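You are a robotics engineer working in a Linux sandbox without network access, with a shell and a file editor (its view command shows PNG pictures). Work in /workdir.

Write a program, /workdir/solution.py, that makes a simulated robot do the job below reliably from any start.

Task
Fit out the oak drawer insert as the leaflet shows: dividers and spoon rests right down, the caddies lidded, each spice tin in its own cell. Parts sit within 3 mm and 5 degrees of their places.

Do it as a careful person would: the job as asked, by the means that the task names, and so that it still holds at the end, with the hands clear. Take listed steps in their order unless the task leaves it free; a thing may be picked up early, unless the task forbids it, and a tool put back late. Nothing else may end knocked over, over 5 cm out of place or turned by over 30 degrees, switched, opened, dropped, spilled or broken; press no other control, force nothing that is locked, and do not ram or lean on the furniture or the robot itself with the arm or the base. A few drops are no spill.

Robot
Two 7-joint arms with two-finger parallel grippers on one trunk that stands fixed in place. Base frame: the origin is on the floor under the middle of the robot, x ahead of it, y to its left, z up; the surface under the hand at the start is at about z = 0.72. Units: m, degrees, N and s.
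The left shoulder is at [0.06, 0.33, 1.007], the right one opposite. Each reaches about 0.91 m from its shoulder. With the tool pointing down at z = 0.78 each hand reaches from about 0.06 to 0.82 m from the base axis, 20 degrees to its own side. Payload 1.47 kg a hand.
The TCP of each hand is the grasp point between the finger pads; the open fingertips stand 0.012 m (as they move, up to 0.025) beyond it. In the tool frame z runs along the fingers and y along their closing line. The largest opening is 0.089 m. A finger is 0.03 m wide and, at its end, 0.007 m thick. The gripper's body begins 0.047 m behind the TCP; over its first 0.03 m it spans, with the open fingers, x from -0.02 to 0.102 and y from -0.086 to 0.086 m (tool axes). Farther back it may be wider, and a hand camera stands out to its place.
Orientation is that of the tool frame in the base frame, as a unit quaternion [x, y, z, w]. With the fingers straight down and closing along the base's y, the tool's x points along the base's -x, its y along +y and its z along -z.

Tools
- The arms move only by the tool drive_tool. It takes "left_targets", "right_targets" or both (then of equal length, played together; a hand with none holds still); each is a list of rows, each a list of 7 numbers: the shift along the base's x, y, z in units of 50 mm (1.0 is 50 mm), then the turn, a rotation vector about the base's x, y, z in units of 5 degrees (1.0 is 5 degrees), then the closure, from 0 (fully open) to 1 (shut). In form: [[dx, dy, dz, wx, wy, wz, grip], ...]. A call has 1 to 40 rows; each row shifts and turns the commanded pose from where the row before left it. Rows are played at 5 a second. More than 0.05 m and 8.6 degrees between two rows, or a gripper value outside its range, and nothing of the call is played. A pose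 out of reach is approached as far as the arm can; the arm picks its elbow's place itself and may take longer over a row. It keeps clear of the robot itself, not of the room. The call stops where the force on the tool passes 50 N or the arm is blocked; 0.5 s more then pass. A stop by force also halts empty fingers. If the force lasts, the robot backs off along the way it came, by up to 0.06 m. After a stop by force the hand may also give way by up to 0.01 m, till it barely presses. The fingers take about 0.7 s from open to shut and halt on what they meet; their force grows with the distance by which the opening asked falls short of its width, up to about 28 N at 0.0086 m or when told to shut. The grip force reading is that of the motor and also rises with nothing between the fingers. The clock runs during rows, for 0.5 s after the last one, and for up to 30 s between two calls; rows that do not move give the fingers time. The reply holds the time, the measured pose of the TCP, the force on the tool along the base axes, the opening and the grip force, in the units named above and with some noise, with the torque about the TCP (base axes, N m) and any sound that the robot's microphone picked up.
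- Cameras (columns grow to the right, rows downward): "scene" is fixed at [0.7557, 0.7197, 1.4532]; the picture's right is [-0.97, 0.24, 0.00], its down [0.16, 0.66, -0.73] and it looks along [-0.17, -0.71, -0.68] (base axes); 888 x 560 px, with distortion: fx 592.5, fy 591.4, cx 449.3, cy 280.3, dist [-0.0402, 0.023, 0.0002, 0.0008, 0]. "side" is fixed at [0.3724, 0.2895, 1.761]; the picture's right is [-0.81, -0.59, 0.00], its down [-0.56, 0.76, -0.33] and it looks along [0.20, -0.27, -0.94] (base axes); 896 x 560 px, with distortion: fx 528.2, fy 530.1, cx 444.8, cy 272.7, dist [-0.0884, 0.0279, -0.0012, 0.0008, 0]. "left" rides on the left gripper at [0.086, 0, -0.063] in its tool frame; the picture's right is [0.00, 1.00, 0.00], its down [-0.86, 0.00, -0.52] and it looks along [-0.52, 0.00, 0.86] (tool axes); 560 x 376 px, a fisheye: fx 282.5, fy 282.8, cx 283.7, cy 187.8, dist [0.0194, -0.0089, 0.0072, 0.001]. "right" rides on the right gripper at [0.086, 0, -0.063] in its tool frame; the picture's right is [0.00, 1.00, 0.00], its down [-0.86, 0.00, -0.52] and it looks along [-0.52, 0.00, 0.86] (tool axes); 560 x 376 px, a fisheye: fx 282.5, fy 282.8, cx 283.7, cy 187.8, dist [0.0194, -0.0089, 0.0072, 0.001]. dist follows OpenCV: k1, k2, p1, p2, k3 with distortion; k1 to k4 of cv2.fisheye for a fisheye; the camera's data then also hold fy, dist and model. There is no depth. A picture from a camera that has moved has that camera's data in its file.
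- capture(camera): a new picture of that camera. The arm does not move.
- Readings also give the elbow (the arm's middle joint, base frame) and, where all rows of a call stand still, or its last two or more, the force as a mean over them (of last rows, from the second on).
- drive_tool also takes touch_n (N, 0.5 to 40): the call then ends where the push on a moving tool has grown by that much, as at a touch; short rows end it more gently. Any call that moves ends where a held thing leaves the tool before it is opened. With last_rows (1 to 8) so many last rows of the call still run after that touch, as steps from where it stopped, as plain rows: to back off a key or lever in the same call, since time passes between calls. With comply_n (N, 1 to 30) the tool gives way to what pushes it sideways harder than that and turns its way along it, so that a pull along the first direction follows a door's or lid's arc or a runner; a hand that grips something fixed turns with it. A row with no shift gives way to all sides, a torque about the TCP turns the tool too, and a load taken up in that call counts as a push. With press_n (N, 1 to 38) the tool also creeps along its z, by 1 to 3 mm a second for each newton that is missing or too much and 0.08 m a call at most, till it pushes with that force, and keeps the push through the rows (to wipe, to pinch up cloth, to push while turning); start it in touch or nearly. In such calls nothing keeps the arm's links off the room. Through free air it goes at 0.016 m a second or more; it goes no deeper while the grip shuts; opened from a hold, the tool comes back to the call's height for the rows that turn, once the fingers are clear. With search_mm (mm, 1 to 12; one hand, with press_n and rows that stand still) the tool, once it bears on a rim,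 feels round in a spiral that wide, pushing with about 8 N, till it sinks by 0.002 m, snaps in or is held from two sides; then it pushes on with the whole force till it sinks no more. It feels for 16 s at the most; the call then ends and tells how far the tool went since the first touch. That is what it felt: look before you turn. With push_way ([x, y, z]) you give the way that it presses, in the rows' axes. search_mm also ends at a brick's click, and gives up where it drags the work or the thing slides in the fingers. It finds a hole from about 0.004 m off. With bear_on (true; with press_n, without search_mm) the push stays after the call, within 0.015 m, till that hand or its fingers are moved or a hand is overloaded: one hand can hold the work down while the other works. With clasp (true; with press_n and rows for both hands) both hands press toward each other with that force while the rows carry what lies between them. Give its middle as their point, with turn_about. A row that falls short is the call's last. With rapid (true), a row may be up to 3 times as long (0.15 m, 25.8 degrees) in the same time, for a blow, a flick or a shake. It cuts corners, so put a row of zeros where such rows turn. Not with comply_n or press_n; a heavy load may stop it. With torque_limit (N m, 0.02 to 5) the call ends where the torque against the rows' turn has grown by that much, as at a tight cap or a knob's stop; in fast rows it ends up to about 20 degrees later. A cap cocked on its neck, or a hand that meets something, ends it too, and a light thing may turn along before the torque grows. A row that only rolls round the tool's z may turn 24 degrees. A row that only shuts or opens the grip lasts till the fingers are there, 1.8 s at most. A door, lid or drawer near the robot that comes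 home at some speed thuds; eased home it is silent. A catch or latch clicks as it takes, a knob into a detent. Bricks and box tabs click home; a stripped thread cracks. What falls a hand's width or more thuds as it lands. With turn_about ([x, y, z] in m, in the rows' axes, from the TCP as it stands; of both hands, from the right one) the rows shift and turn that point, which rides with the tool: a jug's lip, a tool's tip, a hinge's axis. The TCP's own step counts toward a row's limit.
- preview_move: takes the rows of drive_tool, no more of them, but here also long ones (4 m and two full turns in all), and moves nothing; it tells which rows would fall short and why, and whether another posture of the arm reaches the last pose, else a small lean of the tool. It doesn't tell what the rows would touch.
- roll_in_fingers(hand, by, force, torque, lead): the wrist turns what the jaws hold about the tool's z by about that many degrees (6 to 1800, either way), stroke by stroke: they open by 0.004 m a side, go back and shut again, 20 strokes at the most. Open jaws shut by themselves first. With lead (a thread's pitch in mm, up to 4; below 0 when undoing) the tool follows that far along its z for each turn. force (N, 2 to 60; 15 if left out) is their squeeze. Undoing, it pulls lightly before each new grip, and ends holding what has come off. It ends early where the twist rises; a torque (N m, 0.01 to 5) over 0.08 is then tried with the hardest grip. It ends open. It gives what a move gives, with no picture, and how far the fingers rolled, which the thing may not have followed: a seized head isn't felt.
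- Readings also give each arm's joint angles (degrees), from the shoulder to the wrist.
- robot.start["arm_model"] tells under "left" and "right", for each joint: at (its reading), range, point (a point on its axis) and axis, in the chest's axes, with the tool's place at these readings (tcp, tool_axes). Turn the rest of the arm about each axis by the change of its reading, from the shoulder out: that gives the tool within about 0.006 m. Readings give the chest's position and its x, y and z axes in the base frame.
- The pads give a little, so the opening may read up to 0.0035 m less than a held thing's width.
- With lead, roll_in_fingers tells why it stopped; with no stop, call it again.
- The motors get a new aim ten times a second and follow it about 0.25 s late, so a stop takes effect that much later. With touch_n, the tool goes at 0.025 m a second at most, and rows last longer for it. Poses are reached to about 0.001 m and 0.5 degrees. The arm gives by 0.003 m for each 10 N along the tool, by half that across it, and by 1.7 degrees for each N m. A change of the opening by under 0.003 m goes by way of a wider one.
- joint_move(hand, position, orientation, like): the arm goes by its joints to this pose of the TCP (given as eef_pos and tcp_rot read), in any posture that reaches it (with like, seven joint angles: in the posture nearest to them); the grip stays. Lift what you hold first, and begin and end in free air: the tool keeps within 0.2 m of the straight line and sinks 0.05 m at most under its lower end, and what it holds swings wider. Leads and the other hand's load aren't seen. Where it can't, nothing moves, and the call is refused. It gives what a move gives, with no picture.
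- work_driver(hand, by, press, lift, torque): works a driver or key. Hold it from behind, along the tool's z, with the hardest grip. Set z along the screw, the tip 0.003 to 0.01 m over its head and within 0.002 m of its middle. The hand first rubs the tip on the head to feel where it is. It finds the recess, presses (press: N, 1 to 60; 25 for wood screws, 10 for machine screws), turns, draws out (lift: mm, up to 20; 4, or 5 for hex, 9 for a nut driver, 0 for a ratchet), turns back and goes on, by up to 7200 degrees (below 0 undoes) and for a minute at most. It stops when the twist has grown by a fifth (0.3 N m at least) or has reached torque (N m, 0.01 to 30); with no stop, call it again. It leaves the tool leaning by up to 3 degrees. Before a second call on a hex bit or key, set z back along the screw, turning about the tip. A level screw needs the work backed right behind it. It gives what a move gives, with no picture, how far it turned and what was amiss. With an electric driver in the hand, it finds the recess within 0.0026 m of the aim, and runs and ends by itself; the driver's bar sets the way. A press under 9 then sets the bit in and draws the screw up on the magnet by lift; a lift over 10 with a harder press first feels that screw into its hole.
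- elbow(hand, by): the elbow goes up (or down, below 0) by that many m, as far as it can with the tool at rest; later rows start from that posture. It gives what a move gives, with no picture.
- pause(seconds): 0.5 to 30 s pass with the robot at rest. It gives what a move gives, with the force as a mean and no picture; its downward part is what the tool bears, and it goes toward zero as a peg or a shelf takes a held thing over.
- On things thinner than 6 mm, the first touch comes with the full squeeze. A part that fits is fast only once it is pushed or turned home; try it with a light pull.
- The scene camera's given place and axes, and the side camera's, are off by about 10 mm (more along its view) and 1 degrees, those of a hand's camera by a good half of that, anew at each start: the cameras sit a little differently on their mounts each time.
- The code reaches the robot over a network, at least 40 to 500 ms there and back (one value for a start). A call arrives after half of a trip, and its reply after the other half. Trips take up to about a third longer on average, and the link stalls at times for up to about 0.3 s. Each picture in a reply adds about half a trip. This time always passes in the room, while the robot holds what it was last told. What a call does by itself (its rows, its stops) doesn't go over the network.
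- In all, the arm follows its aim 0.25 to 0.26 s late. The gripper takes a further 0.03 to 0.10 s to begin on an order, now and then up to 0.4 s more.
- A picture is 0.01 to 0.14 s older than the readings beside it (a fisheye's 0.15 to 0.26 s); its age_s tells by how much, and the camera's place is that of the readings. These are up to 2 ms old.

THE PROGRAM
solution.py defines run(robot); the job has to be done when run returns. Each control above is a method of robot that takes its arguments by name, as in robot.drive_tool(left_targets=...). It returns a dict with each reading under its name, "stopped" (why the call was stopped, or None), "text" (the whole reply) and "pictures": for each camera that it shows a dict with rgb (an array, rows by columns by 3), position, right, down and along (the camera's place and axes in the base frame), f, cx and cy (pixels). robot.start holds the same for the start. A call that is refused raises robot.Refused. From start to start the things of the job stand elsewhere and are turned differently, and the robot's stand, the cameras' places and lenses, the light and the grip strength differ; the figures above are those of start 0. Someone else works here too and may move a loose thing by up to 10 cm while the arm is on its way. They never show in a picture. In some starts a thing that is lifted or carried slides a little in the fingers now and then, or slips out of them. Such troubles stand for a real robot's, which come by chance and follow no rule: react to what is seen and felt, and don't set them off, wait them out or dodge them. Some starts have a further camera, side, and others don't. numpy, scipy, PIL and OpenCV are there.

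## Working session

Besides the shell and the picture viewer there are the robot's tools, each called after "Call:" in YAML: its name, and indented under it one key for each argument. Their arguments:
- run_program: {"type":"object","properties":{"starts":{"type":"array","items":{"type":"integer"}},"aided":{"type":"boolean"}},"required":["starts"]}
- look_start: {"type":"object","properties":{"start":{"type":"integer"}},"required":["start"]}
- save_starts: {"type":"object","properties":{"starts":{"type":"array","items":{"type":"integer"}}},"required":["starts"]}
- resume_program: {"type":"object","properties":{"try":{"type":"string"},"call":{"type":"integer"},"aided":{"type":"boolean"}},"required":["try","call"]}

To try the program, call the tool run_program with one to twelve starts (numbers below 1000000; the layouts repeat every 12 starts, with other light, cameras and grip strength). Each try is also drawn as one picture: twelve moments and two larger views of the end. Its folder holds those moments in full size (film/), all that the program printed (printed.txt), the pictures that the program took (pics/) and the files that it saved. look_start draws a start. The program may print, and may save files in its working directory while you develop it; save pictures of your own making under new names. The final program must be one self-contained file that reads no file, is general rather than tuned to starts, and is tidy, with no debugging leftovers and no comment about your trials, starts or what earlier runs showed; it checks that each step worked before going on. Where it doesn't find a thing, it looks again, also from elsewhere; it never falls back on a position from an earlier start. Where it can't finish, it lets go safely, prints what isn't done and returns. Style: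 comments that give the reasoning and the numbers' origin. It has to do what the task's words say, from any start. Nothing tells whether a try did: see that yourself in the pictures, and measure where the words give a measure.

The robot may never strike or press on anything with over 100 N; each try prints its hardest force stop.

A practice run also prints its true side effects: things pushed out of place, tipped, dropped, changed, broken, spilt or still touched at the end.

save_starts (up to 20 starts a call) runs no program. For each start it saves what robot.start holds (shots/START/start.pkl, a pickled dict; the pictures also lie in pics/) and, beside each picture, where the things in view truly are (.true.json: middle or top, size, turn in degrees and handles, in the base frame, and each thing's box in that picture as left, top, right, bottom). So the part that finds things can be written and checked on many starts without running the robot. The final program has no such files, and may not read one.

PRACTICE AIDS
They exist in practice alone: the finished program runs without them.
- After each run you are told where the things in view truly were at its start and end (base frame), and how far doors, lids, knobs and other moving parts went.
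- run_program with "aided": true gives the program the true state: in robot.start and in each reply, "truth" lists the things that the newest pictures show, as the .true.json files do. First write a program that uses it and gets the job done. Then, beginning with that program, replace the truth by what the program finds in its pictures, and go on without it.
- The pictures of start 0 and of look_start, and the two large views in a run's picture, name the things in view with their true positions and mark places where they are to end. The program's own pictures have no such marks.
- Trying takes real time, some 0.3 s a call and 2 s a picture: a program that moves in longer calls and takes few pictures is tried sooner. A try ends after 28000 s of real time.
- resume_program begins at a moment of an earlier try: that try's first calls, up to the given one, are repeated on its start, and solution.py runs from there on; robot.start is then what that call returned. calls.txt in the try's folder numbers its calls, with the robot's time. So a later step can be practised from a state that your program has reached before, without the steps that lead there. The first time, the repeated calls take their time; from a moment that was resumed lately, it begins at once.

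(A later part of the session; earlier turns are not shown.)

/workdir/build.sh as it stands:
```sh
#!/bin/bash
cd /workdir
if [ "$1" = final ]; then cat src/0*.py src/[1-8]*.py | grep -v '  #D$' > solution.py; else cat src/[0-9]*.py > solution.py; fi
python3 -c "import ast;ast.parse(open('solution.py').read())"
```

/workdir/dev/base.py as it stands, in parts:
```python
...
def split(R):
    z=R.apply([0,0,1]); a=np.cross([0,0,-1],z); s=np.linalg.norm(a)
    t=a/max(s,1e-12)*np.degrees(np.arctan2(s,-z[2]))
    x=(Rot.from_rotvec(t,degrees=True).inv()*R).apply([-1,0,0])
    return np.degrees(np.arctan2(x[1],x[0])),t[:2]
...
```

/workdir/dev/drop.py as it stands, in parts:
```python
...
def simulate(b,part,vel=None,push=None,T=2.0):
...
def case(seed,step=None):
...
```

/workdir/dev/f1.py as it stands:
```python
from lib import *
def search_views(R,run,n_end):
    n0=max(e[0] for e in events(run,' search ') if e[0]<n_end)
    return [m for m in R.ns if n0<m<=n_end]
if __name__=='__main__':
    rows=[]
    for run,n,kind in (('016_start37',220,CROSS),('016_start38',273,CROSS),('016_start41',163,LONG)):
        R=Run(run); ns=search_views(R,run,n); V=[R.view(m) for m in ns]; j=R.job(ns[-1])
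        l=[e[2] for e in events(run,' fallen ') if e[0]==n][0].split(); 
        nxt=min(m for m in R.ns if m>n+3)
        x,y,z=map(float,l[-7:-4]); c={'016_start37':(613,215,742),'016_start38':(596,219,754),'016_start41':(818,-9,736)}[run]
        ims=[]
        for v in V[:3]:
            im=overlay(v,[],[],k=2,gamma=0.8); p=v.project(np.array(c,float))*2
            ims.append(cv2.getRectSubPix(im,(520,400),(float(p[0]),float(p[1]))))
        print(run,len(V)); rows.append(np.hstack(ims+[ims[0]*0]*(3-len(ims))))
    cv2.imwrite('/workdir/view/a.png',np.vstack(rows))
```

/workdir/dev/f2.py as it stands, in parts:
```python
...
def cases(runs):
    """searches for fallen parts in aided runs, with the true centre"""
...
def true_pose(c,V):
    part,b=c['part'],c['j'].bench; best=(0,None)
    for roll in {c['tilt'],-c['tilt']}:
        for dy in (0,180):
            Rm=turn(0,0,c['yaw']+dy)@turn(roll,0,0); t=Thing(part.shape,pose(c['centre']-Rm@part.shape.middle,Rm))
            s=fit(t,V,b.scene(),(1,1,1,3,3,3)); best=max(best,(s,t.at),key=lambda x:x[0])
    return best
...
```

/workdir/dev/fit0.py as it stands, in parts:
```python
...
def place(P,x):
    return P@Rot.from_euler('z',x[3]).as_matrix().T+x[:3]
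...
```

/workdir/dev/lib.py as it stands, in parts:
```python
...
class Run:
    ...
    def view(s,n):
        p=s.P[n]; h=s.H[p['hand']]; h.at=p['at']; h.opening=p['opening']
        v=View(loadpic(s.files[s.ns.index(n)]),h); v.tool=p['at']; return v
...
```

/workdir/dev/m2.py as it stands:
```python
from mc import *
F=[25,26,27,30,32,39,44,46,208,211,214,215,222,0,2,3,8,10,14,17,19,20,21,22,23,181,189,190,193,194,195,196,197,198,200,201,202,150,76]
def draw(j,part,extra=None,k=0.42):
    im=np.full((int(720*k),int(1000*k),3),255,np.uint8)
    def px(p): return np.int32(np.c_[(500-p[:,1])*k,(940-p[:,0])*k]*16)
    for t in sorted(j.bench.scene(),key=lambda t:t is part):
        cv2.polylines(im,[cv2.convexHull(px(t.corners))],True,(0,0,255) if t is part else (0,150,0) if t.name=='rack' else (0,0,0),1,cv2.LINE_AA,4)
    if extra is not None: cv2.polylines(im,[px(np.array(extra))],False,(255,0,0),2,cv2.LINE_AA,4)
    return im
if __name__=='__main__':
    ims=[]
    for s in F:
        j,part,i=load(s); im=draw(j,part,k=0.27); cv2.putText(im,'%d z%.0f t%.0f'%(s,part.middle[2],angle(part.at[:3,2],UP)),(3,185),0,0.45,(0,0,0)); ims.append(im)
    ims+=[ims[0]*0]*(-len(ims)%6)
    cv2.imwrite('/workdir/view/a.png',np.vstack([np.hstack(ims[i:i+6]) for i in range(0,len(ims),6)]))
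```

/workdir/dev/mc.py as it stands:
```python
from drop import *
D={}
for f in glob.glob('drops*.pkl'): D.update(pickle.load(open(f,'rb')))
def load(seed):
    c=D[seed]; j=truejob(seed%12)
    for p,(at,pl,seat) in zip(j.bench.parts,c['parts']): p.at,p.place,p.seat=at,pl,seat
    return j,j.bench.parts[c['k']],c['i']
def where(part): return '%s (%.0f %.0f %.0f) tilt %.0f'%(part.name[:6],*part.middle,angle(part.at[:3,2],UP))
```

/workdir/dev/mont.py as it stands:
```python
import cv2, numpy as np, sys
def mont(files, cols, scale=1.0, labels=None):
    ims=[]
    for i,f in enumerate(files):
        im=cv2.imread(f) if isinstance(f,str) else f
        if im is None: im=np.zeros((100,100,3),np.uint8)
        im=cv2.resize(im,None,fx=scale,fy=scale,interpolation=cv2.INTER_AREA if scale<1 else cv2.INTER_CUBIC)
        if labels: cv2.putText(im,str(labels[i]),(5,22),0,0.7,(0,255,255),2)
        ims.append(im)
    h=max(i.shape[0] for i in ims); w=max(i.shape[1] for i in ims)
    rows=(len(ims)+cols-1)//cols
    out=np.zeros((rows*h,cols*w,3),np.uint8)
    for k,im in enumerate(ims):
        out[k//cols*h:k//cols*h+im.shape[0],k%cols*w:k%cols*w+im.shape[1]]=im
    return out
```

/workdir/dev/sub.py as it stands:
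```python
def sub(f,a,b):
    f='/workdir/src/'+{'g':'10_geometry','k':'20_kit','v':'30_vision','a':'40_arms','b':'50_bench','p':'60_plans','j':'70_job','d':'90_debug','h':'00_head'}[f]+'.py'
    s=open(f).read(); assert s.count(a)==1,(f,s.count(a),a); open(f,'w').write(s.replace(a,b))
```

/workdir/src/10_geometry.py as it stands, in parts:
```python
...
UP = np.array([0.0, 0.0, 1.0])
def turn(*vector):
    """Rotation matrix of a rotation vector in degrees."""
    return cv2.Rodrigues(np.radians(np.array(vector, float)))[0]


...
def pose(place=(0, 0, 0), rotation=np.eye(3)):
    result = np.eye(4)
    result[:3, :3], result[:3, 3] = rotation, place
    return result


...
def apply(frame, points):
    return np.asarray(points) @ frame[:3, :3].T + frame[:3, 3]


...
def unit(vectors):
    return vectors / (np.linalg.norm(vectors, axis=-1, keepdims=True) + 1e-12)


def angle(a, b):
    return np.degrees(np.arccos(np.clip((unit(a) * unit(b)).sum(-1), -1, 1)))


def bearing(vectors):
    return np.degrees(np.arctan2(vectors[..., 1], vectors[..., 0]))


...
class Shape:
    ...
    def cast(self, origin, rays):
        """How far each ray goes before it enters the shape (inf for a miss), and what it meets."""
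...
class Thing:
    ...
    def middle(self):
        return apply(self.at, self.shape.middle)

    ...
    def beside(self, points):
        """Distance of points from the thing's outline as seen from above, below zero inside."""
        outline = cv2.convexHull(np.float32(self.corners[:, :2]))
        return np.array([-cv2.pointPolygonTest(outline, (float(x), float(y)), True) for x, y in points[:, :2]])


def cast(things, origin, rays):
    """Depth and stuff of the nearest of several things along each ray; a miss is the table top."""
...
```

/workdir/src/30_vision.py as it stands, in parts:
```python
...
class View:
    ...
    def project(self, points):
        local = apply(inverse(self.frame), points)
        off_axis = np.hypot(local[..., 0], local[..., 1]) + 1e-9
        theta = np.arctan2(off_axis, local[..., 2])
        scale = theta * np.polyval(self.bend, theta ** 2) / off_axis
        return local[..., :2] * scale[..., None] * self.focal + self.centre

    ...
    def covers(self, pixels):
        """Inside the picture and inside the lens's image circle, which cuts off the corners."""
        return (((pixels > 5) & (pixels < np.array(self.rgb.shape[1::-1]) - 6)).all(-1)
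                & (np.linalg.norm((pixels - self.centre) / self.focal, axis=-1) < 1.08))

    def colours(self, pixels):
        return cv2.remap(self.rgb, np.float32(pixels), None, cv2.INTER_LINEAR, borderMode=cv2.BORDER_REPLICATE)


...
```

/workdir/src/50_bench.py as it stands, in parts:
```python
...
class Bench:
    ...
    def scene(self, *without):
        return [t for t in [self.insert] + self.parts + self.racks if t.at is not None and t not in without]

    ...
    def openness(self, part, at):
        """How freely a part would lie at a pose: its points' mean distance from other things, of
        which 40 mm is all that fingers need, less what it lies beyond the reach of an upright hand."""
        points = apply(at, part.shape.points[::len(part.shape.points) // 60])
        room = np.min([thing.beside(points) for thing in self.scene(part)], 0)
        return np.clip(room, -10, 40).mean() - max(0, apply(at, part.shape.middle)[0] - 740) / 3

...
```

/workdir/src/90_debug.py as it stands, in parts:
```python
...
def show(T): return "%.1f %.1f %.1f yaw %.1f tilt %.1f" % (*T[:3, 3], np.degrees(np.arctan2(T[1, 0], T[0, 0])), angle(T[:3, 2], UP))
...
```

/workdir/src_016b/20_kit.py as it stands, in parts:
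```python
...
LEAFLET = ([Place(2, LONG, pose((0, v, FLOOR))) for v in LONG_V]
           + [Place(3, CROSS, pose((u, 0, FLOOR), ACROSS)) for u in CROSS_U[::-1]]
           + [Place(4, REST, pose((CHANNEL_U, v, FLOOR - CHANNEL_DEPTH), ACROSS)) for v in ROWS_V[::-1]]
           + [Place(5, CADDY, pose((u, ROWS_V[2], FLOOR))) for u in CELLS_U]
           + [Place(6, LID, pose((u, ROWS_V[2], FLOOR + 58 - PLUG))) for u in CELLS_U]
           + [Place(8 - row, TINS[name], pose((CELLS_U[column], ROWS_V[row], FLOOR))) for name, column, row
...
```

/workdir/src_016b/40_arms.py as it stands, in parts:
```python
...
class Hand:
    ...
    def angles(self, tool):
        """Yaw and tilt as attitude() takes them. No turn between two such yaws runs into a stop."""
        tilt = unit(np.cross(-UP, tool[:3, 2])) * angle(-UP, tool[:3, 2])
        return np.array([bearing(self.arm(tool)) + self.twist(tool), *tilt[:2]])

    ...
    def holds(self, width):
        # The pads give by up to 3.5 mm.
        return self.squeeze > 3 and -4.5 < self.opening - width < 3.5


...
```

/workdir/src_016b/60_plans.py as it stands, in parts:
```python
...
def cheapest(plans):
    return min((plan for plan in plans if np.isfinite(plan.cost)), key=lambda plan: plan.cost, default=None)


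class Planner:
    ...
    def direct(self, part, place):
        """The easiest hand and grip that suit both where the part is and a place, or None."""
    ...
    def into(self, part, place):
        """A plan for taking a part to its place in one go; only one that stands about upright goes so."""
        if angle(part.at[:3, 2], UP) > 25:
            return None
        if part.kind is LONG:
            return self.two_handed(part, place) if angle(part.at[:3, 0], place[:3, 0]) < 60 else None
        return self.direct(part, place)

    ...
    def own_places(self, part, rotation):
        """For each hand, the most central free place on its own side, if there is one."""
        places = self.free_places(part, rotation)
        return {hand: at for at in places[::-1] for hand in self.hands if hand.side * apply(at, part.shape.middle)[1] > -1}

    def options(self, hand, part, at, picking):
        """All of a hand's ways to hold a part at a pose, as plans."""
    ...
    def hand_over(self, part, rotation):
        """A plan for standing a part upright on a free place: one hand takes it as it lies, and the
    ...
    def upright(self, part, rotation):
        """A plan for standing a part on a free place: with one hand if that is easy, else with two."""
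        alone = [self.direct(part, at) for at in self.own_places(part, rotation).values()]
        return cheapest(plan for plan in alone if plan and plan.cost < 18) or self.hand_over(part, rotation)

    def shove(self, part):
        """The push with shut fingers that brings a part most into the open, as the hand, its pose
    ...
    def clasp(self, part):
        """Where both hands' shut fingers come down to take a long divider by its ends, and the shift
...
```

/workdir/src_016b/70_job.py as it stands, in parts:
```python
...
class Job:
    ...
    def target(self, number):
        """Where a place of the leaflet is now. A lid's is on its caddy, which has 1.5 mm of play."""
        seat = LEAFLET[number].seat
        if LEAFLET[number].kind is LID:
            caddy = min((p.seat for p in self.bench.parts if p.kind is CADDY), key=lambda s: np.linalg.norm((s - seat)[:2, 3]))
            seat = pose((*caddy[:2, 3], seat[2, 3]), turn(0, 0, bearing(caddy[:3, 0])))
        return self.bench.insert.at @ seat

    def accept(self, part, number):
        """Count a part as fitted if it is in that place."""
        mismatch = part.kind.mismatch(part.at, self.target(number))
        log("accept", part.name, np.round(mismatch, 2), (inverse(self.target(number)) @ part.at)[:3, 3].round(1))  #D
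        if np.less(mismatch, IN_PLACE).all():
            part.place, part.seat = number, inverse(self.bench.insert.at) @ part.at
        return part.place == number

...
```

```bash
cd /workdir; ./raw 017 49 169 200 b | cut -c1-260; cat dev/m1.py; cat dev/drop.py | head -70
```

```text
 253.8 c169 confirm insert 0.79 [-0.06, 0.01, 0.08, 0.0, 0.0, -0.06]
 253.8 c169 proposals long divider 816
 253.8 c169 hunt 10 long divider 0.4 855.3 -9.7 729.2 yaw -90.0 tilt 90.0
 253.8 c169 proposals long divider 18860
 253.8 c169 hunt 24 long divider 0.68 848.8 -9.7 739.6 yaw -90.1 tilt 110.4
 253.8 c169 fallen long divider 0.68 848.8 -9.7 739.6 yaw -90.1 tilt 110.4
 253.8 c169 ==== step 1 long divider
 253.8 c169 accept long divider [231.61 110.44] [ -6. 251. 7.4]
 253.8 c169 clasp long divider [([ -0., -0., -25.]), [832., 202., 751.])), ([ -0., -0., -25.]), [ 831., -221., 751.]))] [-458. 10. -0.]
 288.1 c170 > l [830.9, 205.4, 865.5] o0.0/22 F[0, 1, 0] j[-5, 39, 11, 275] r [831.9, -220.4, 867.1] o0.1/23 F[0, 0, 0] j[3, 40, 15, -296] 
 289.7 c171 > l [830.7, 201.9, 847.1] o0.0/22 F[0, 0, 0] j[-6, 38, 12, 272] r [831.6, -220.8, 846.4] o0.1/23 F[0, 0, 0] j[3, 37, 15, -294] 
 295.3 c172 > l [831.1, 201.7, 755.4] o0.0/22 F[-1, 0, 0] j[-6, 29, 13, 269] r [831.1, -221.8, 758.7] o0.1/23 F[0, 0, 0] j[2, 29, 16, -291] row 24 (left hand): touch
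 295.3 c172 MISHAP the fingers met something by the long divider
 295.3 c172 search long divider [828. -10. 732.]
 297.1 c173 > l [830.3, 200.1, 869.9] o0.0/22 F[1, 0, 0] j[-6, 40, 12, 272] r [831.2, -221.8, 758.9] o0.1/22 F[0, 0, 0] j[2, 29, 16, -292] 
 299.9 c174 > l [404.1, 402.1, 965.3] o88.7/0 F[-1, 0, 0] j[-11, 63, -8, 341] r [831.2, -221.9, 759.0] o0.1/23 F[1, 0, 0] j[2, 29, 16, -292] 
 300.9 c175 > l [399.5, 399.8, 969.6] o88.7/0 F[0, 0, 1] j[-1, 64, -12, 316] r [831.2, -221.7, 758.9] o0.1/22 F[0, 0, 0] j[2, 29, 16, -292] 
 302.7 c176 > l [399.7, 399.7, 969.7] o88.7/0 F[0, 0, 0] j[-1, 64, -12, 316] r [830.6, -222.2, 867.1] o88.7/0 F[0, -1, 0] j[3, 39, 14, -296] 
 306.3 c177 > l [399.7, 399.7, 969.7] o88.7/0 F[0, 1, 1] j[-1, 64, -12, 316] r [751.5, -31.3, 881.3] o88.7/0 F[-1, 0, 0] j[-30, 26, 107, -163] 
 307.2 c178 > l [399.7, 399.7, 969.6] o88.7/0 F[0, -1, 1] j[-1, 64, -12, 316] r [751.4, -31.1, 881.3] o88.7/0 F[0, 0, 1] j[-30, 26, 107, -163] 
 307.2 c179 truth long divider (0.828, -0.01, 0.731) -90.0 109
 308.4 c180 > l [399.6, 399.8, 969.7] o88.7/0 F[-1, 0, 0] j[-1, 64, -12, 316] r [751.5, -31.1, 881.6] o88.7/0 F[0, 0, 0] j[-23, 27, 112, -179] 
 312.5 c181 > l [399.7, 399.7, 969.7] o88.7/0 F[0, 0, 0] j[-1, 64, -12, 316] r [791.5, -30.1, 892.8] o88.7/0 F[-1, 0, 0] j[21, 33, 0, -272] 
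 313.4 c182 > l [399.7, 399.7, 969.6] o88.7/0 F[0, 1, 0] j[-1, 64, -12, 316] r [791.8, -30.3, 892.9] o88.7/0 F[0, 0, -1] j[21, 33, 0, -275] 
 314.7 c184 > l [399.8, 399.7, 969.6] o88.7/0 F[0, 1, -1] j[-1, 64, -12, 316] r [791.8, -30.3, 893.2] o88.7/0 F[0, 0, 0] j[13, 32, -6, -258] 
 317.0 c185 > l [399.7, 399.7, 969.7] o88.7/0 F[0, -1, 0] j[-1, 64, -12, 316] r [762.3, 4.8, 880.2] o88.7/0 F[0, 0, 0] j[13, 32, -40, -238] 
 318.6 c186 > l [399.7, 399.7, 969.6] o88.7/0 F[1, 0, 0] j[-1, 64, -12, 316] r [761.5, 5.3, 879.6] o88.7/0 F[0, 0, 0] j[13, 32, -40, -238] 
 318.6 c187 proposals long divider 816
 318.6 c187 hunt 10 long divider 0.47 851.7 -9.6 730.1 yaw -90.0 tilt 90.0
 318.6 c187 proposals long divider 18860
 318.6 c187 hunt 24 long divider 0.65 849.2 -9.7 738.2 yaw -90.1 tilt 108.7
 318.6 c187 fallen long divider 0.65 849.2 -9.7 738.3 yaw -90.1 tilt 108.8
 318.6 c187 ==== step 1 long divider
 318.6 c187 accept long divider [231.88 108.85] [ -6. 251.4 6.1]
 318.6 c187 clasp long divider [([-90., -0., -25.]), [825., 204., 747.])), ([ 90., -0., -25.]), [ 824., -224., 747.]))] [-458. 10. -0.]
 353.1 c188 > l [826.9, 201.6, 874.2] o0.1/20 F[-1, 0, 0] j[9, 40, -70, 299] r [825.9, -222.6, 874.9] o0.2/22 F[0, 0, -1] j[17, 41, -68, -321] 
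 354.6 c189 > l [823.8, 203.8, 855.3] o0.1/20 F[0, 0, 0] j[9, 38, -70, 301] r [825.6, -225.7, 853.6] o0.2/23 F[-1, 0, 0] j[16, 38, -68, -321] 
 360.7 c190 > l [822.6, 209.0, 747.7] o0.1/20 F[1, 0, 0] j[6, 28, -68, 297] r [820.3, -221.7, 750.9] o0.2/22 F[0, 0, 0] j[12, 28, -64, -317] 
 361.5 c191 > l [824.4, 206.3, 748.0] o0.1/19 F[0, 0, 0] j[6, 28, -68, 294] r [823.4, -223.6, 749.1] o0.2/23 F[0, 0, 1] j[13, 29, -65, -320] 
 362.3 c192 > l [825.0, 205.1, 747.0] o0.1/19 F[0, 0, 1] j[7, 29, -68, 298] r [823.7, -223.7, 746.9] o0.2/23 F[0, 0, 0] j[13, 29, -65, -318] 
 364.6 c193 > l [824.4, 197.9, 747.3] o0.1/20 F[0, 0, 0] j[6, 29, -67, 292] r [824.6, -216.5, 747.6] o0.2/22 F[-1, -1, 1] j[12, 29, -65, -315] row 9 (left hand): touch
 373.2 c194 > l [366.2, 207.9, 748.5] o0.1/22 F[0, 9, 0] j[15, 10, 46, 315] r [368.1, -206.1, 751.0] o0.2/22 F[0, -10, 0] j[51, 13, 38, -337] 
 374.6 c195 > l [365.0, 215.2, 749.7] o0.1/19 F[-1, 1, 1] j[14, 9, 48, 315] r [365.9, -213.9, 751.1] o0.2/22 F[0, 1, 0] j[51, 12, 41, -335] 
 374.6 c195 search long divider [371. 1. 734.]
 376.3 c196 > l [364.1, 214.7, 874.6] o0.1/20 F[-1, 1, 1] j[-8, 23, -38, 393] r [365.9, -213.7, 751.2] o0.2/22 F[0, 0, 0] j[51, 12, 41, -335] 
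 379.9 c197 > l [401.2, 401.1, 969.6] o88.8/0 F[-1, 0, 0] j[-20, 65, -4, 361] r [366.0, -213.7, 751.1] o0.2/23 F[0, 1, 0] j[51, 12, 41, -335] 
 381.2 c198 > l [399.7, 400.4, 970.3] o88.8/0 F[0, 0, -1] j[-1, 64, -11, 316] r [366.0, -213.8, 751.1] o0.2/23 F[0, 0, 0] j[51, 12, 41, -335] 
 383.0 c199 > l [399.9, 400.2, 970.2] o88.8/0 F[0, 0, -1] j[-1, 64, -11, 320] r [365.1, -214.9, 871.9] o88.9/0 F[0, 0, 0] j[-4, 21, -40, -385] 
 386.2 c200 > l [399.9, 400.2, 970.3] o88.8/0 F[-1, 0, 0] j[-1, 64, -11, 320] r [342.4, 27.0, 894.8] o88.9/0 F[0, 0, 1] j[-1, 51, -81, -278] 
from mc import *
import collections
C=collections.Counter()
for s in sorted(D)[int(sys.argv[1])::2]:
    j,part,i=load(s); P=j.planner; t0=time.time(); tg=j.target(i)
    if j.accept(part,i): continue
    if len(sys.argv)>2 and not part.name.startswith(tuple(sys.argv[2:])): continue
    r='into' if P.into(part,tg) else None; w=where(part)
    if not r:
        p=P.upright(part,tg[:3,:3]); r=p and ('over' if p.relay else 'alone')
        if p:
            part.at=(p.relay or p).place
            if not P.into(part,tg): r+=' NOINTO '+show(part.at)
    if not r: r='NOMEET' if any(P.options(h,part,part.at,True) for h in j.arms.hands) else 'NOGRIP'
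    C[part.name[:5],r[:6]]+=1
    if 'NO' in r and part.kind is not LONG or 'NOINTO' in r or 'MEET' in r: print(s,r,w,'%.0fs'%(time.time()-t0),flush=True)
print(sorted(C.items()))
"""My own drop model (MuJoCo, from the measured shapes): plausible poses of fallen parts."""
from lib import *
import mujoco
def geoms(shape,extra=''):
    return ''.join(f'<geom type="{"cylinder" if r else "box"}" pos="{c[0]/1e3} {c[1]/1e3} {c[2]/1e3}" size="{(f"{h[0]/1e3} {h[2]/1e3}" if r else f"{h[0]/1e3} {h[1]/1e3} {h[2]/1e3}")}" {extra}/>' for r,c,h in zip(shape.round,shape.centres,shape.halves))
def pq(T): return T[:3,3]/1e3, Rotation.from_matrix(T[:3,:3]).as_quat()[[3,0,1,2]]
def attr(T): p,q=pq(T); return f'pos="{p[0]} {p[1]} {p[2]}" quat="{q[0]} {q[1]} {q[2]} {q[3]}"'
def simulate(b,part,vel=None,push=None,T=2.0):
    free=[part]+[p for p in b.parts if p is not part and p.place is None and p.at is not None and part.distance(apply(p.at,p.shape.corners),999.).min()<90 and p.kind not in (LONG,CROSS)]
    x='<mujoco><option timestep="0.001" cone="elliptic"/><default><geom friction="0.5 0.002 0.0004" condim="6" density="550" solref="0.004 0.6"/></default><worldbody>'
    x+=f'<geom type="box" pos="0.6 0 0.67" size="0.38 0.9 0.05"/><geom type="box" pos="0.6 -0.64 0.9" size="1 0.05 0.3"/>'
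    for t in free: x+=f'<body {attr(t.at)}><freejoint/>{geoms(t.shape)}</body>'
    for t in b.scene(*free): x+=f'<body {attr(t.at)}>{geoms(t.shape)}</body>'
    if push is not None: x+=f'<body mocap="true" {attr(push[0])}>{geoms(Shape(finger_solids(0)))}</body>'
    m=mujoco.MjModel.from_xml_string(x+'</worldbody></mujoco>'); d=mujoco.MjData(m)
    if vel is not None: d.qvel[:6]=vel
    if push is not None:
        p0=d.mocap_pos[0].copy(); n=int(np.linalg.norm(push[1])/0.04)
        for k in range(n): d.mocap_pos[0]=p0+push[1]/1e3*k/n; mujoco.mj_step(m,d)
        for k in range(500): d.mocap_pos[0,2]+=0.0002; mujoco.mj_step(m,d)
    mujoco.mj_step(m,d,int(T*1000))
    for i,t in enumerate(free):
        q=d.qpos[7*i:7*i+7]; t.at=pose(q[:3]*1e3,Rotation.from_quat(q[[4,5,6,3]]).as_matrix())
def case(seed,step=None):
    rng=np.random.default_rng(seed); n=seed%12; i=int(rng.integers(15)) if step is None else step
    j=truejob(n); b=j.bench
    for k in range(i+1):
        part=min([p for p in b.parts if p.kind is LEAFLET[k].kind and p.place is None],key=lambda p: np.linalg.norm(p.middle[:2]-(300,0)))
        if k<i: part.at=j.target(k); j.accept(part,k)
    place=j.target(i); place=min((place@s for s in part.kind.symmetries),key=lambda T:angle(T[:3,0],part.at[:3,0]))
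    h=max(b.top_under(np.vstack(np.linspace(part.corners,apply(place,part.shape.corners),30)),20,part),782)+15
    share=[0,rng.uniform(0,.5),rng.uniform(0,1)][rng.choice(3,p=[.35,.45,.2])]
    a=raised(part.at,h-part.at[2,3]); e=raised(place,max(h-place[2,3],0))
    part.at=nudged(a,share*difference(e,a),a[:3,3])
    spin=rng.normal(0,2.5,3)*(np.array([1,.1,.1]) if part.kind is LONG else np.array([1,.4,.4]) if part.kind is CROSS else 1)
    simulate(b,part,np.r_[unit(e[:3,3]-a[:3,3])*0.1*(share>0)+rng.normal(0,0.06,3)*[1,1,0],spin])
    return j,part,i,share
if __name__=='__main__':
    out={}
    for seed in range(int(sys.argv[1]),int(sys.argv[2])):
        j,part,i,share=case(seed,seed//12%15); b=j.bench
        out[seed]=dict(i=i,share=share,k=b.parts.index(part),parts=[(p.at,p.place,p.seat) for p in b.parts])
    pickle.dump(out,open(f'drops{sys.argv[1]}.pkl','wb'))
```

```bash
cd /workdir/dev; python3 - <<'EOF'
from sub import sub
sub('p','''        """A plan for standing a part on a free place: with one hand if that is easy, else with two."""
        alone = [self.direct(part, at) for at in self.own_places(part, rotation).values()]
        return cheapest(plan for plan in alone if plan and plan.cost < 18) or self.hand_over(part, rotation)
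''','''        """A plan for standing a part on a free place: with one hand if that is easy, else with two.
        Two hands can't turn a board right over, so one that is upside down is laid on its side first."""
        for roll in (0, 90, -90) if angle(part.at[:3, 2], UP) > 120 else (0,):
            goal = rotation @ turn(roll, 0, 0)
            alone = [self.direct(part, at) for at in self.own_places(part, goal).values()]
            plan = cheapest(plan for plan in alone if plan and plan.cost < 18) or self.hand_over(part, goal)
            if plan:
                return plan
        return None
''')
EOF
cat mc.py m3.py; cat > g1.py <<'EOF'
from f2 import *
for c in cases(['017_start51']):
    if c['n']<400: continue
    j,part=c['j'],c['part']; V=[c['R'].view(m) for m in c['ns']]; s,part.at=true_pose(c,V); t0=time.time()
    for k in range(3):
        p=j.planner.upright(part,j.target(2)[:3,:3]); print(c['n'],show(part.at),p and (round(p.cost),p.width,p.relay and p.relay.width,show((p.relay or p).place)),time.time()-t0)
        if not p: break
        part.at=(p.relay or p).place
        if j.planner.into(part,j.target(2)): print('into'); break
EOF
python3 g1.py
```

```text
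from drop import *
D={}
for f in glob.glob('drops*.pkl'): D.update(pickle.load(open(f,'rb')))
def load(seed):
    c=D[seed]; j=truejob(seed%12)
    for p,(at,pl,seat) in zip(j.bench.parts,c['parts']): p.at,p.place,p.seat=at,pl,seat
    return j,j.bench.parts[c['k']],c['i']
def where(part): return '%s (%.0f %.0f %.0f) tilt %.0f'%(part.name[:6],*part.middle,angle(part.at[:3,2],UP))
from m2 import *
def way(j,part,i):
    P=j.planner; tg=j.target(i)
    if P.into(part,tg): return 'into'
    p=P.upright(part,tg[:3,:3])
    return p and ('over' if p.relay else 'alone')
seeds=F[int(sys.argv[1])::2] if len(sys.argv)==2 else list(map(int,sys.argv[2:]))
for s in seeds:
    j,part,i=load(s); out=[where(part)]; t0=time.time()
    for k in range(4):
        r=way(j,part,i)
        if r: out.append(r); break
        t1=time.time(); sh=j.planner.shove(part)
        if sh is None: out.append('NOSHOVE'); break
        h,tool,shift=sh; part.failed.append(tool)
        simulate(j.bench,part,None,(tool,shift),1.0)
        out.append('%s%s %.0fs-> %s'%(h.name[0],shift[:2].round().astype(int).tolist(),time.time()-t1,where(part)[6:]))
    else: out.append('STUCK')
    print(s,*out,flush=True)
404 610.90 212.64 763.87 yaw 178.09 tilt 179.9 (34, 8, 44, '348.07 -1.81 723.80 yaw 94.73 tilt 90.0') 9.884389638900757
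404 348.07 -1.81 723.80 yaw 94.73 tilt 90.0 (31, 44, 8, '370.00 0.00 719.80 yaw 94.73 tilt 0.0') 14.43511414527893
into
430 697.55 210.66 763.70 yaw -1.34 tilt 179.9 (35, 8, 8, '370.00 0.00 719.80 yaw 94.78 tilt 0.0') 4.018798589706421
into
446 697.51 210.62 763.81 yaw -1.35 tilt 179.9 (35, 8, 8, '370.00 0.00 719.80 yaw 94.78 tilt 0.0') 3.640916347503662
into
```

```bash
cd /workdir/dev; cat > g2.py <<'EOF'
from f2 import *
for c in cases(['017_start51']):
    if c['n']!=446: continue
    j,part=c['j'],c['part']; V=[c['R'].view(m) for m in c['ns']]; s,T=true_pose(c,V); t0=time.time()
    for S in part.kind.symmetries:
      for n in (2,3):
        part.at=T@S; p=j.planner.hand_over(part,j.target(n)[:3,:3])
        print(show(part.at),p and (round(p.cost),[(h.name,h.angles(p.place@t).round(),t[:3,3].round(),t[:3,2].round(2)) for q in (p,p.relay) for h,t in q.holds.items()],show(p.place)))
EOF
python3 g2.py; grep -n -A12 'c446' ../runs/017_start51/log.txt | grep -v candidate | cut -c1-160 | tail -22
```

```text
697.51 210.62 763.81 yaw -1.35 tilt 179.9 (35, [('left', array([76., -9., 71.]), array([73.,  0.,  2.]), array([0.71, 0.  , 0.71])), ('right', array([20., 70.,  0.]), array([-12.,   0.,  42.]), array([ 0.71,  0.  , -0.71]))], '434.98 -1.39 923.84 yaw 138.80 tilt 89.2')
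697.51 210.62 763.81 yaw -1.35 tilt 179.9 (35, [('left', array([76., -9., 71.]), array([73.,  0.,  2.]), array([0.71, 0.  , 0.71])), ('right', array([20., 70.,  0.]), array([-12.,   0.,  42.]), array([ 0.71,  0.  , -0.71]))], '434.98 -1.39 923.84 yaw 138.80 tilt 89.2')
697.51 210.62 763.81 yaw 178.65 tilt 179.9 None
697.51 210.62 763.81 yaw 178.65 tilt 179.9 None
666: 850.3 c446 cpu242 confirm insert 0.78 [-0.0, -0.02, 0.05, 0.0, -0.0, -0.01]
668: 850.3 c446 cpu245 fallen cross divider 0.75 697.5 210.7 763.7 yaw 178.7 tilt 179.9
669: 850.3 c446 cpu245 ==== step 2 cross divider
670: 850.3 c446 cpu245 accept cross divider [355.58 179.88] [137.9 327.5  31.7]
671: 850.3 c446 cpu249 MISHAP no grip suits the cross divider
672: 850.3 c446 cpu249 search cross divider [698. 211. 742.]
673- 859.2 c447 cpu249   > l [634.8, 223.6, 884.2] o88.4/0 F[1, 0, 0] j[-28, 26, 120, 262] r [400.2, -399.6, 969.3] o88.8/0 F[1, 0, 0] j[-1, 64, -12, -316]  
674- 865.8 c448 cpu249   > l [652.1, 196.6, 890.2] o88.4/0 F[-1, 1, 0] j[20, 36, -94, 330] r [400.2, -399.6, 969.4] o88.8/0 F[0, -1, 0] j[-1, 64, -11, -316]  
675- 866.7 c449 cpu249   > l [652.0, 196.6, 890.4] o88.4/0 F[1, 0, 0] j[20, 36, -94, 330] r [400.2, -399.6, 969.3] o88.8/0 F[0, 0, 0] j[-1, 64, -11, -316]  
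676- 868.0 c451 cpu249   > l [652.0, 196.6, 890.3] o88.4/0 F[-1, 0, 0] j[20, 36, -94, 329] r [400.2, -399.6, 969.3] o88.8/0 F[0, -1, 0] j[-1, 64, -11, -316]  
677- 871.6 c452 cpu249   > l [656.8, 221.1, 891.8] o88.4/0 F[0, 0, 0] j[4, 10, -13, 312] r [400.2, -399.6, 969.3] o88.8/0 F[0, 0, -1] j[-1, 64, -12, -316]  
678- 872.5 c453 cpu249   > l [656.8, 221.1, 891.7] o88.4/0 F[0, -1, 0] j[4, 10, -13, 312] r [400.2, -399.7, 969.3] o88.8/0 F[-1, 0, 0] j[-1, 64, -11, -316]  
679- 875.2 c455 cpu249   > l [715.2, 165.4, 889.3] o88.4/0 F[0, 1, 0] j[-8, 66, 3, 237] r [400.2, -399.6, 969.4] o88.8/0 F[0, 0, 0] j[-1, 64, -11, -316]  
680- 876.1 c456 cpu249   > l [715.1, 165.5, 889.3] o88.4/0 F[-1, 1, -1] j[-8, 66, 3, 237] r [400.3, -399.6, 969.3] o88.8/0 F[0, 0, 1] j[-1, 64, -11, -316]  
681- 879.1 c458 cpu249   > l [712.8, 256.9, 889.4] o88.4/0 F[0, 0, 0] j[-3, 56, 11, 313] r [400.2, -399.6, 969.4] o88.8/0 F[0, 0, 1] j[-1, 64, -11, -316]  
682- 880.1 c459 cpu249   > l [713.0, 256.7, 889.6] o88.4/0 F[0, 0, 0] j[-3, 56, 12, 317] r [400.2, -399.7, 969.3] o88.8/0 F[1, 0, 0] j[-1, 64, -11, -316]  
683- 884.3 c461 cpu249   > l [641.4, 223.5, 884.7] o88.4/0 F[0, -1, 0] j[-34, 27, 115, 246] r [400.2, -399.6, 969.3] o88.8/0 F[0, 0, 1] j[-1, 64, -11, -316]  
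684- 885.2 c462 cpu249   > l [641.7, 223.7, 884.7] o88.4/0 F[0, 0, 0] j[-34, 27, 115, 246] r [400.2, -399.6, 969.4] o88.8/0 F[0, 0, 0] j[-1, 64, -11, -316]  
```

```bash
cd /workdir/dev; sed -i 's/share=\[0,rng.uniform(0,.5),rng.uniform(0,1)\]\[rng.choice(3,p=\[.35,.45,.2\])\]/share=[0,rng.uniform(0,.5),rng.uniform(0,1)][rng.choice(3,p=[.35,.45,.2] if seed<1000 else [.15,.2,.65])]/' drop.py; cat > m6.py <<'EOF'
from drop import *
def where(part): return '(%.0f %.0f %.0f) tilt %.0f'%(*part.middle,angle(part.at[:3,2],UP))
def recover(j,part,i):
    b,P=j.bench,j.planner; out=[where(part)]
    if part.middle[2]<700: return 'FELL',out
    for k in range(7):
        if j.accept(part,i) or P.into(part,j.target(i)): return 'ok',out
        dist={p: part.beside(apply(p.at,p.shape.points)).min() for p in b.parts if p is not part and p.place is None}
        for ch in [part]+sorted((p for p in dist if dist[p]<45),key=dist.get):
            if ch is not part and ch.kind is part.kind and P.into(ch,j.target(i)):
                nxt=[n for n in range(i+1,15) if LEAFLET[n].kind is part.kind]
                if nxt: ch.at=j.target(i); j.accept(ch,i); i=nxt[0]; out.append('twin'); break
            p=P.upright(ch,j.target(i)[:3,:3] if ch.kind is part.kind else turn(0,0,bearing(ch.at[:3,0])))
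            if p: ch.at=(p.relay or p).place; out.append(('' if ch is part else ch.name+' ')+('over' if p.relay else 'alone')+'%.0f'%p.cost); break
            if ch is part:
                c=P.clasp(part)
                if c: part.at=pose(c[1])@part.at; simulate(b,part,None,None,1.0); out.append('clasp'); break
                sh=P.shove(part)
                if sh:
                    h,tool,shift=sh; part.failed.append(tool); simulate(b,part,None,(tool,shift),1.0); out.append('shove%s->%s'%(shift[:2].round().astype(int).tolist(),where(part))); break
        else: return 'STUCK',out
    return 'LOOP',out
if __name__=='__main__':
    for seed in (range(int(sys.argv[1]),int(sys.argv[2])) if len(sys.argv)==3 else map(int,sys.argv[1].split(','))):
        i=2+seed//12%13; t0=time.time(); j,part,i,share=case(seed,i); r,out=recover(j,part,i)
        print(seed,r,i,part.name,'%.2f'%share,*out,'%.0fs'%(time.time()-t0),flush=True)
EOF
nohup python3 m6.py 1000 1234 > /tmp/m0.txt 2>&1 &
nohup python3 m6.py 1234 1468 > /tmp/m1.txt 2>&1 &
sleep 560; wc -l /tmp/m0.txt /tmp/m1.txt; grep -hv ' ok ' /tmp/m0.txt /tmp/m1.txt | cut -c1-220
```

```text
  116 /tmp/m0.txt
  132 /tmp/m1.txt
  248 total
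1279 STUCK 4 spoon rest 0.87 (605 157 742) tilt 90 3s
```

```bash
cd /workdir/dev; cat > lf.py <<'EOF'
from lib import *
ims=[]
for s in range(43,55):
    R=Run(f'017_start{s}'); best=None
    # the leaflet's face, rectified from the survey view that faces it best
    v=R.view(R.ns[4]); yy,zz=np.meshgrid(np.linspace(230,-250,640),np.linspace(1,0,230))
    P=np.dstack([840+75*zz,yy,720+190*zz]); v=max((R.view(n) for n in R.ns[16:26]),key=lambda v:v.covers(v.project(P[::10,::10])).mean())
    ims.append(np.uint8(np.clip(v.colours(v.project(P))[:,:,::-1]*1.1,0,255)))
cv2.imwrite('/workdir/view/a.png',np.vstack([np.hstack(ims[i:i+3]) for i in range(0,12,3)]))
EOF
python3 lf.py
```

```text
(no output)
```

View /workdir/view/a.png

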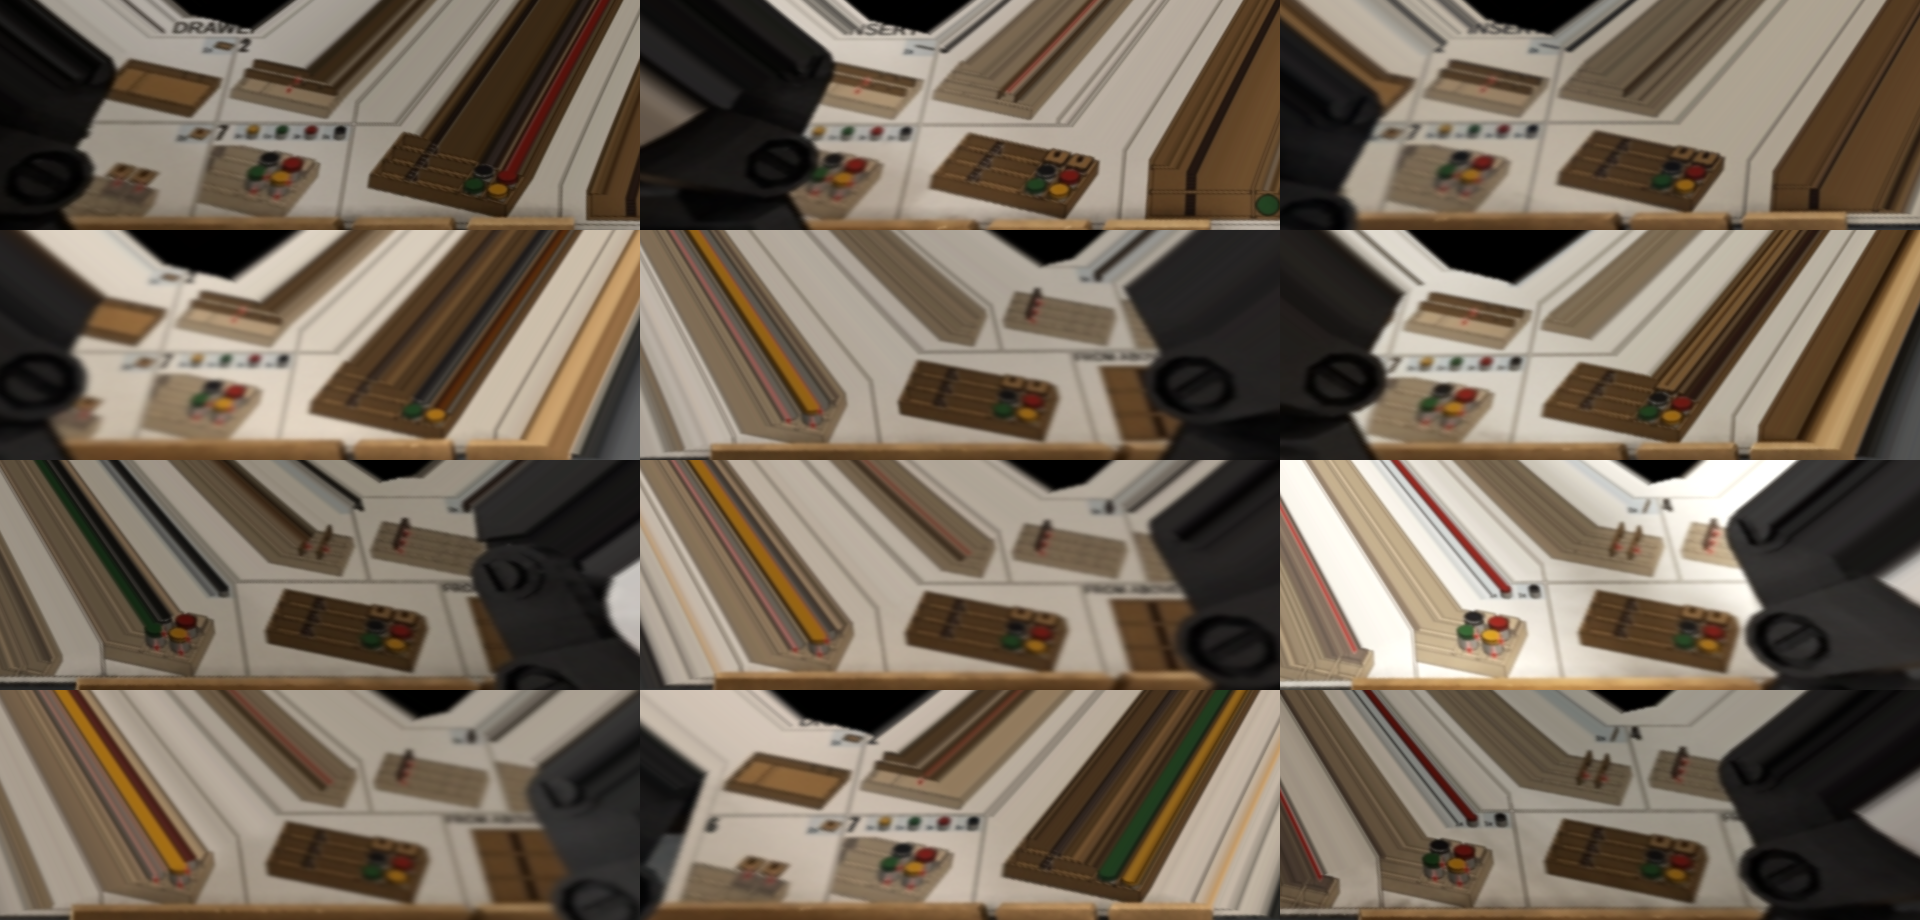

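```bash
for i in $(seq 56); do pgrep -f m6.py >/dev/null || break; sleep 10; done; wc -l /tmp/m0.txt /tmp/m1.txt; grep -hv ' ok ' /tmp/m0.txt /tmp/m1.txt | cut -c1-220; cat /tmp/m0.txt /tmp/m1.txt | grep -c shove
```

```text
  234 /tmp/m0.txt
  228 /tmp/m1.txt
  462 total
1204 FELL 11 pepper tin 0.16 (43 -282 -1233) tilt 111 0s
1279 STUCK 4 spoon rest 0.87 (605 157 742) tilt 90 3s
1430 STUCK 4 spoon rest 0.23 (498 261 730) tilt 90 twin 15s
11
```

```bash
cd /workdir/dev; cat > m7.py <<'EOF'
from m6 import *
ims=[]
for seed in (1279,1430):
    i=2+seed//12%13; j,part,i,share=case(seed,i); b=j.bench
    print(show(part.at),part.at[:3,:3].round(2).tolist(),[len(j.planner.options(h,part,part.at,True)) for h in j.arms.hands],b.openness(part,part.at))
    xx,yy=np.meshgrid(np.arange(-150,150,.5),np.arange(-150,150,.5)); eye=part.middle+(0,0,3000)
    P=np.dstack([part.middle[0]-yy,part.middle[1]-xx,0*xx+740]).reshape(-1,3); d,s=cast(b.scene(),eye,unit(P-eye))
    z=np.clip((eye[2]-d*1-715)/80,0,1).reshape(xx.shape); ims.append(cv2.applyColorMap(np.uint8(z*255),cv2.COLORMAP_TURBO))
cv2.imwrite('/workdir/view/a.png',np.hstack(ims))
EOF
python3 m7.py
```

```text
629.70 152.44 741.75 yaw 78.42 tilt 90.0 [[0.2, -0.0, -0.98], [0.98, 0.0, 0.2], [0.0, -1.0, 0.0]] [0, 0] -10.0
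493.27 236.79 729.75 yaw -11.13 tilt 90.0 [[0.98, 0.0, 0.19], [-0.19, 0.0, 0.98], [-0.0, -1.0, 0.0]] [0, 0] 23.692359657929927
```

View /workdir/view/a.png

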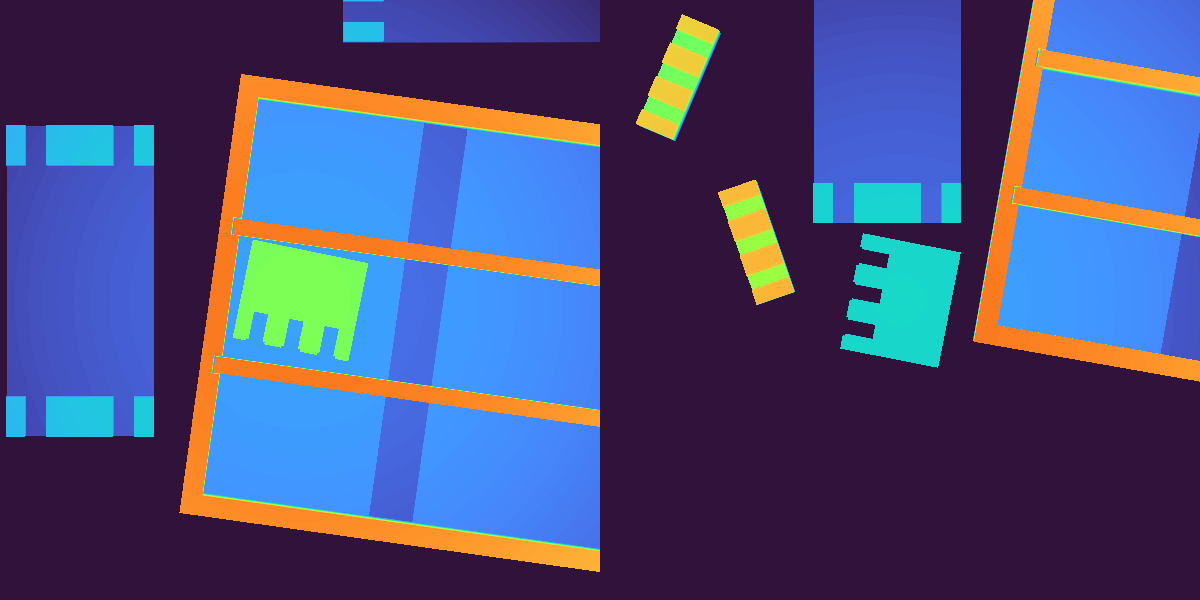

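```bash
cd /workdir/dev; python3 - <<'EOF'
from sub import sub
sub('d','DROPS = [((0,1),.6),((2,),.9),((3,),.9)]\nSTOP = 3','DROPS = [((2,3),.4),((4,5,6),.9),((7,8),.8),((9,10),.5),((11,12),.9),((13,14),.9)]\nSTOP = 9')
sub('d','share = rng.uniform(0, 1) ** 1.5 * (0.5 if n < 4 else 1)','share = rng.uniform(0.5 * (n < 4), 1)')
EOF
cd ..; ./build.sh
```

```text
(no output)
```

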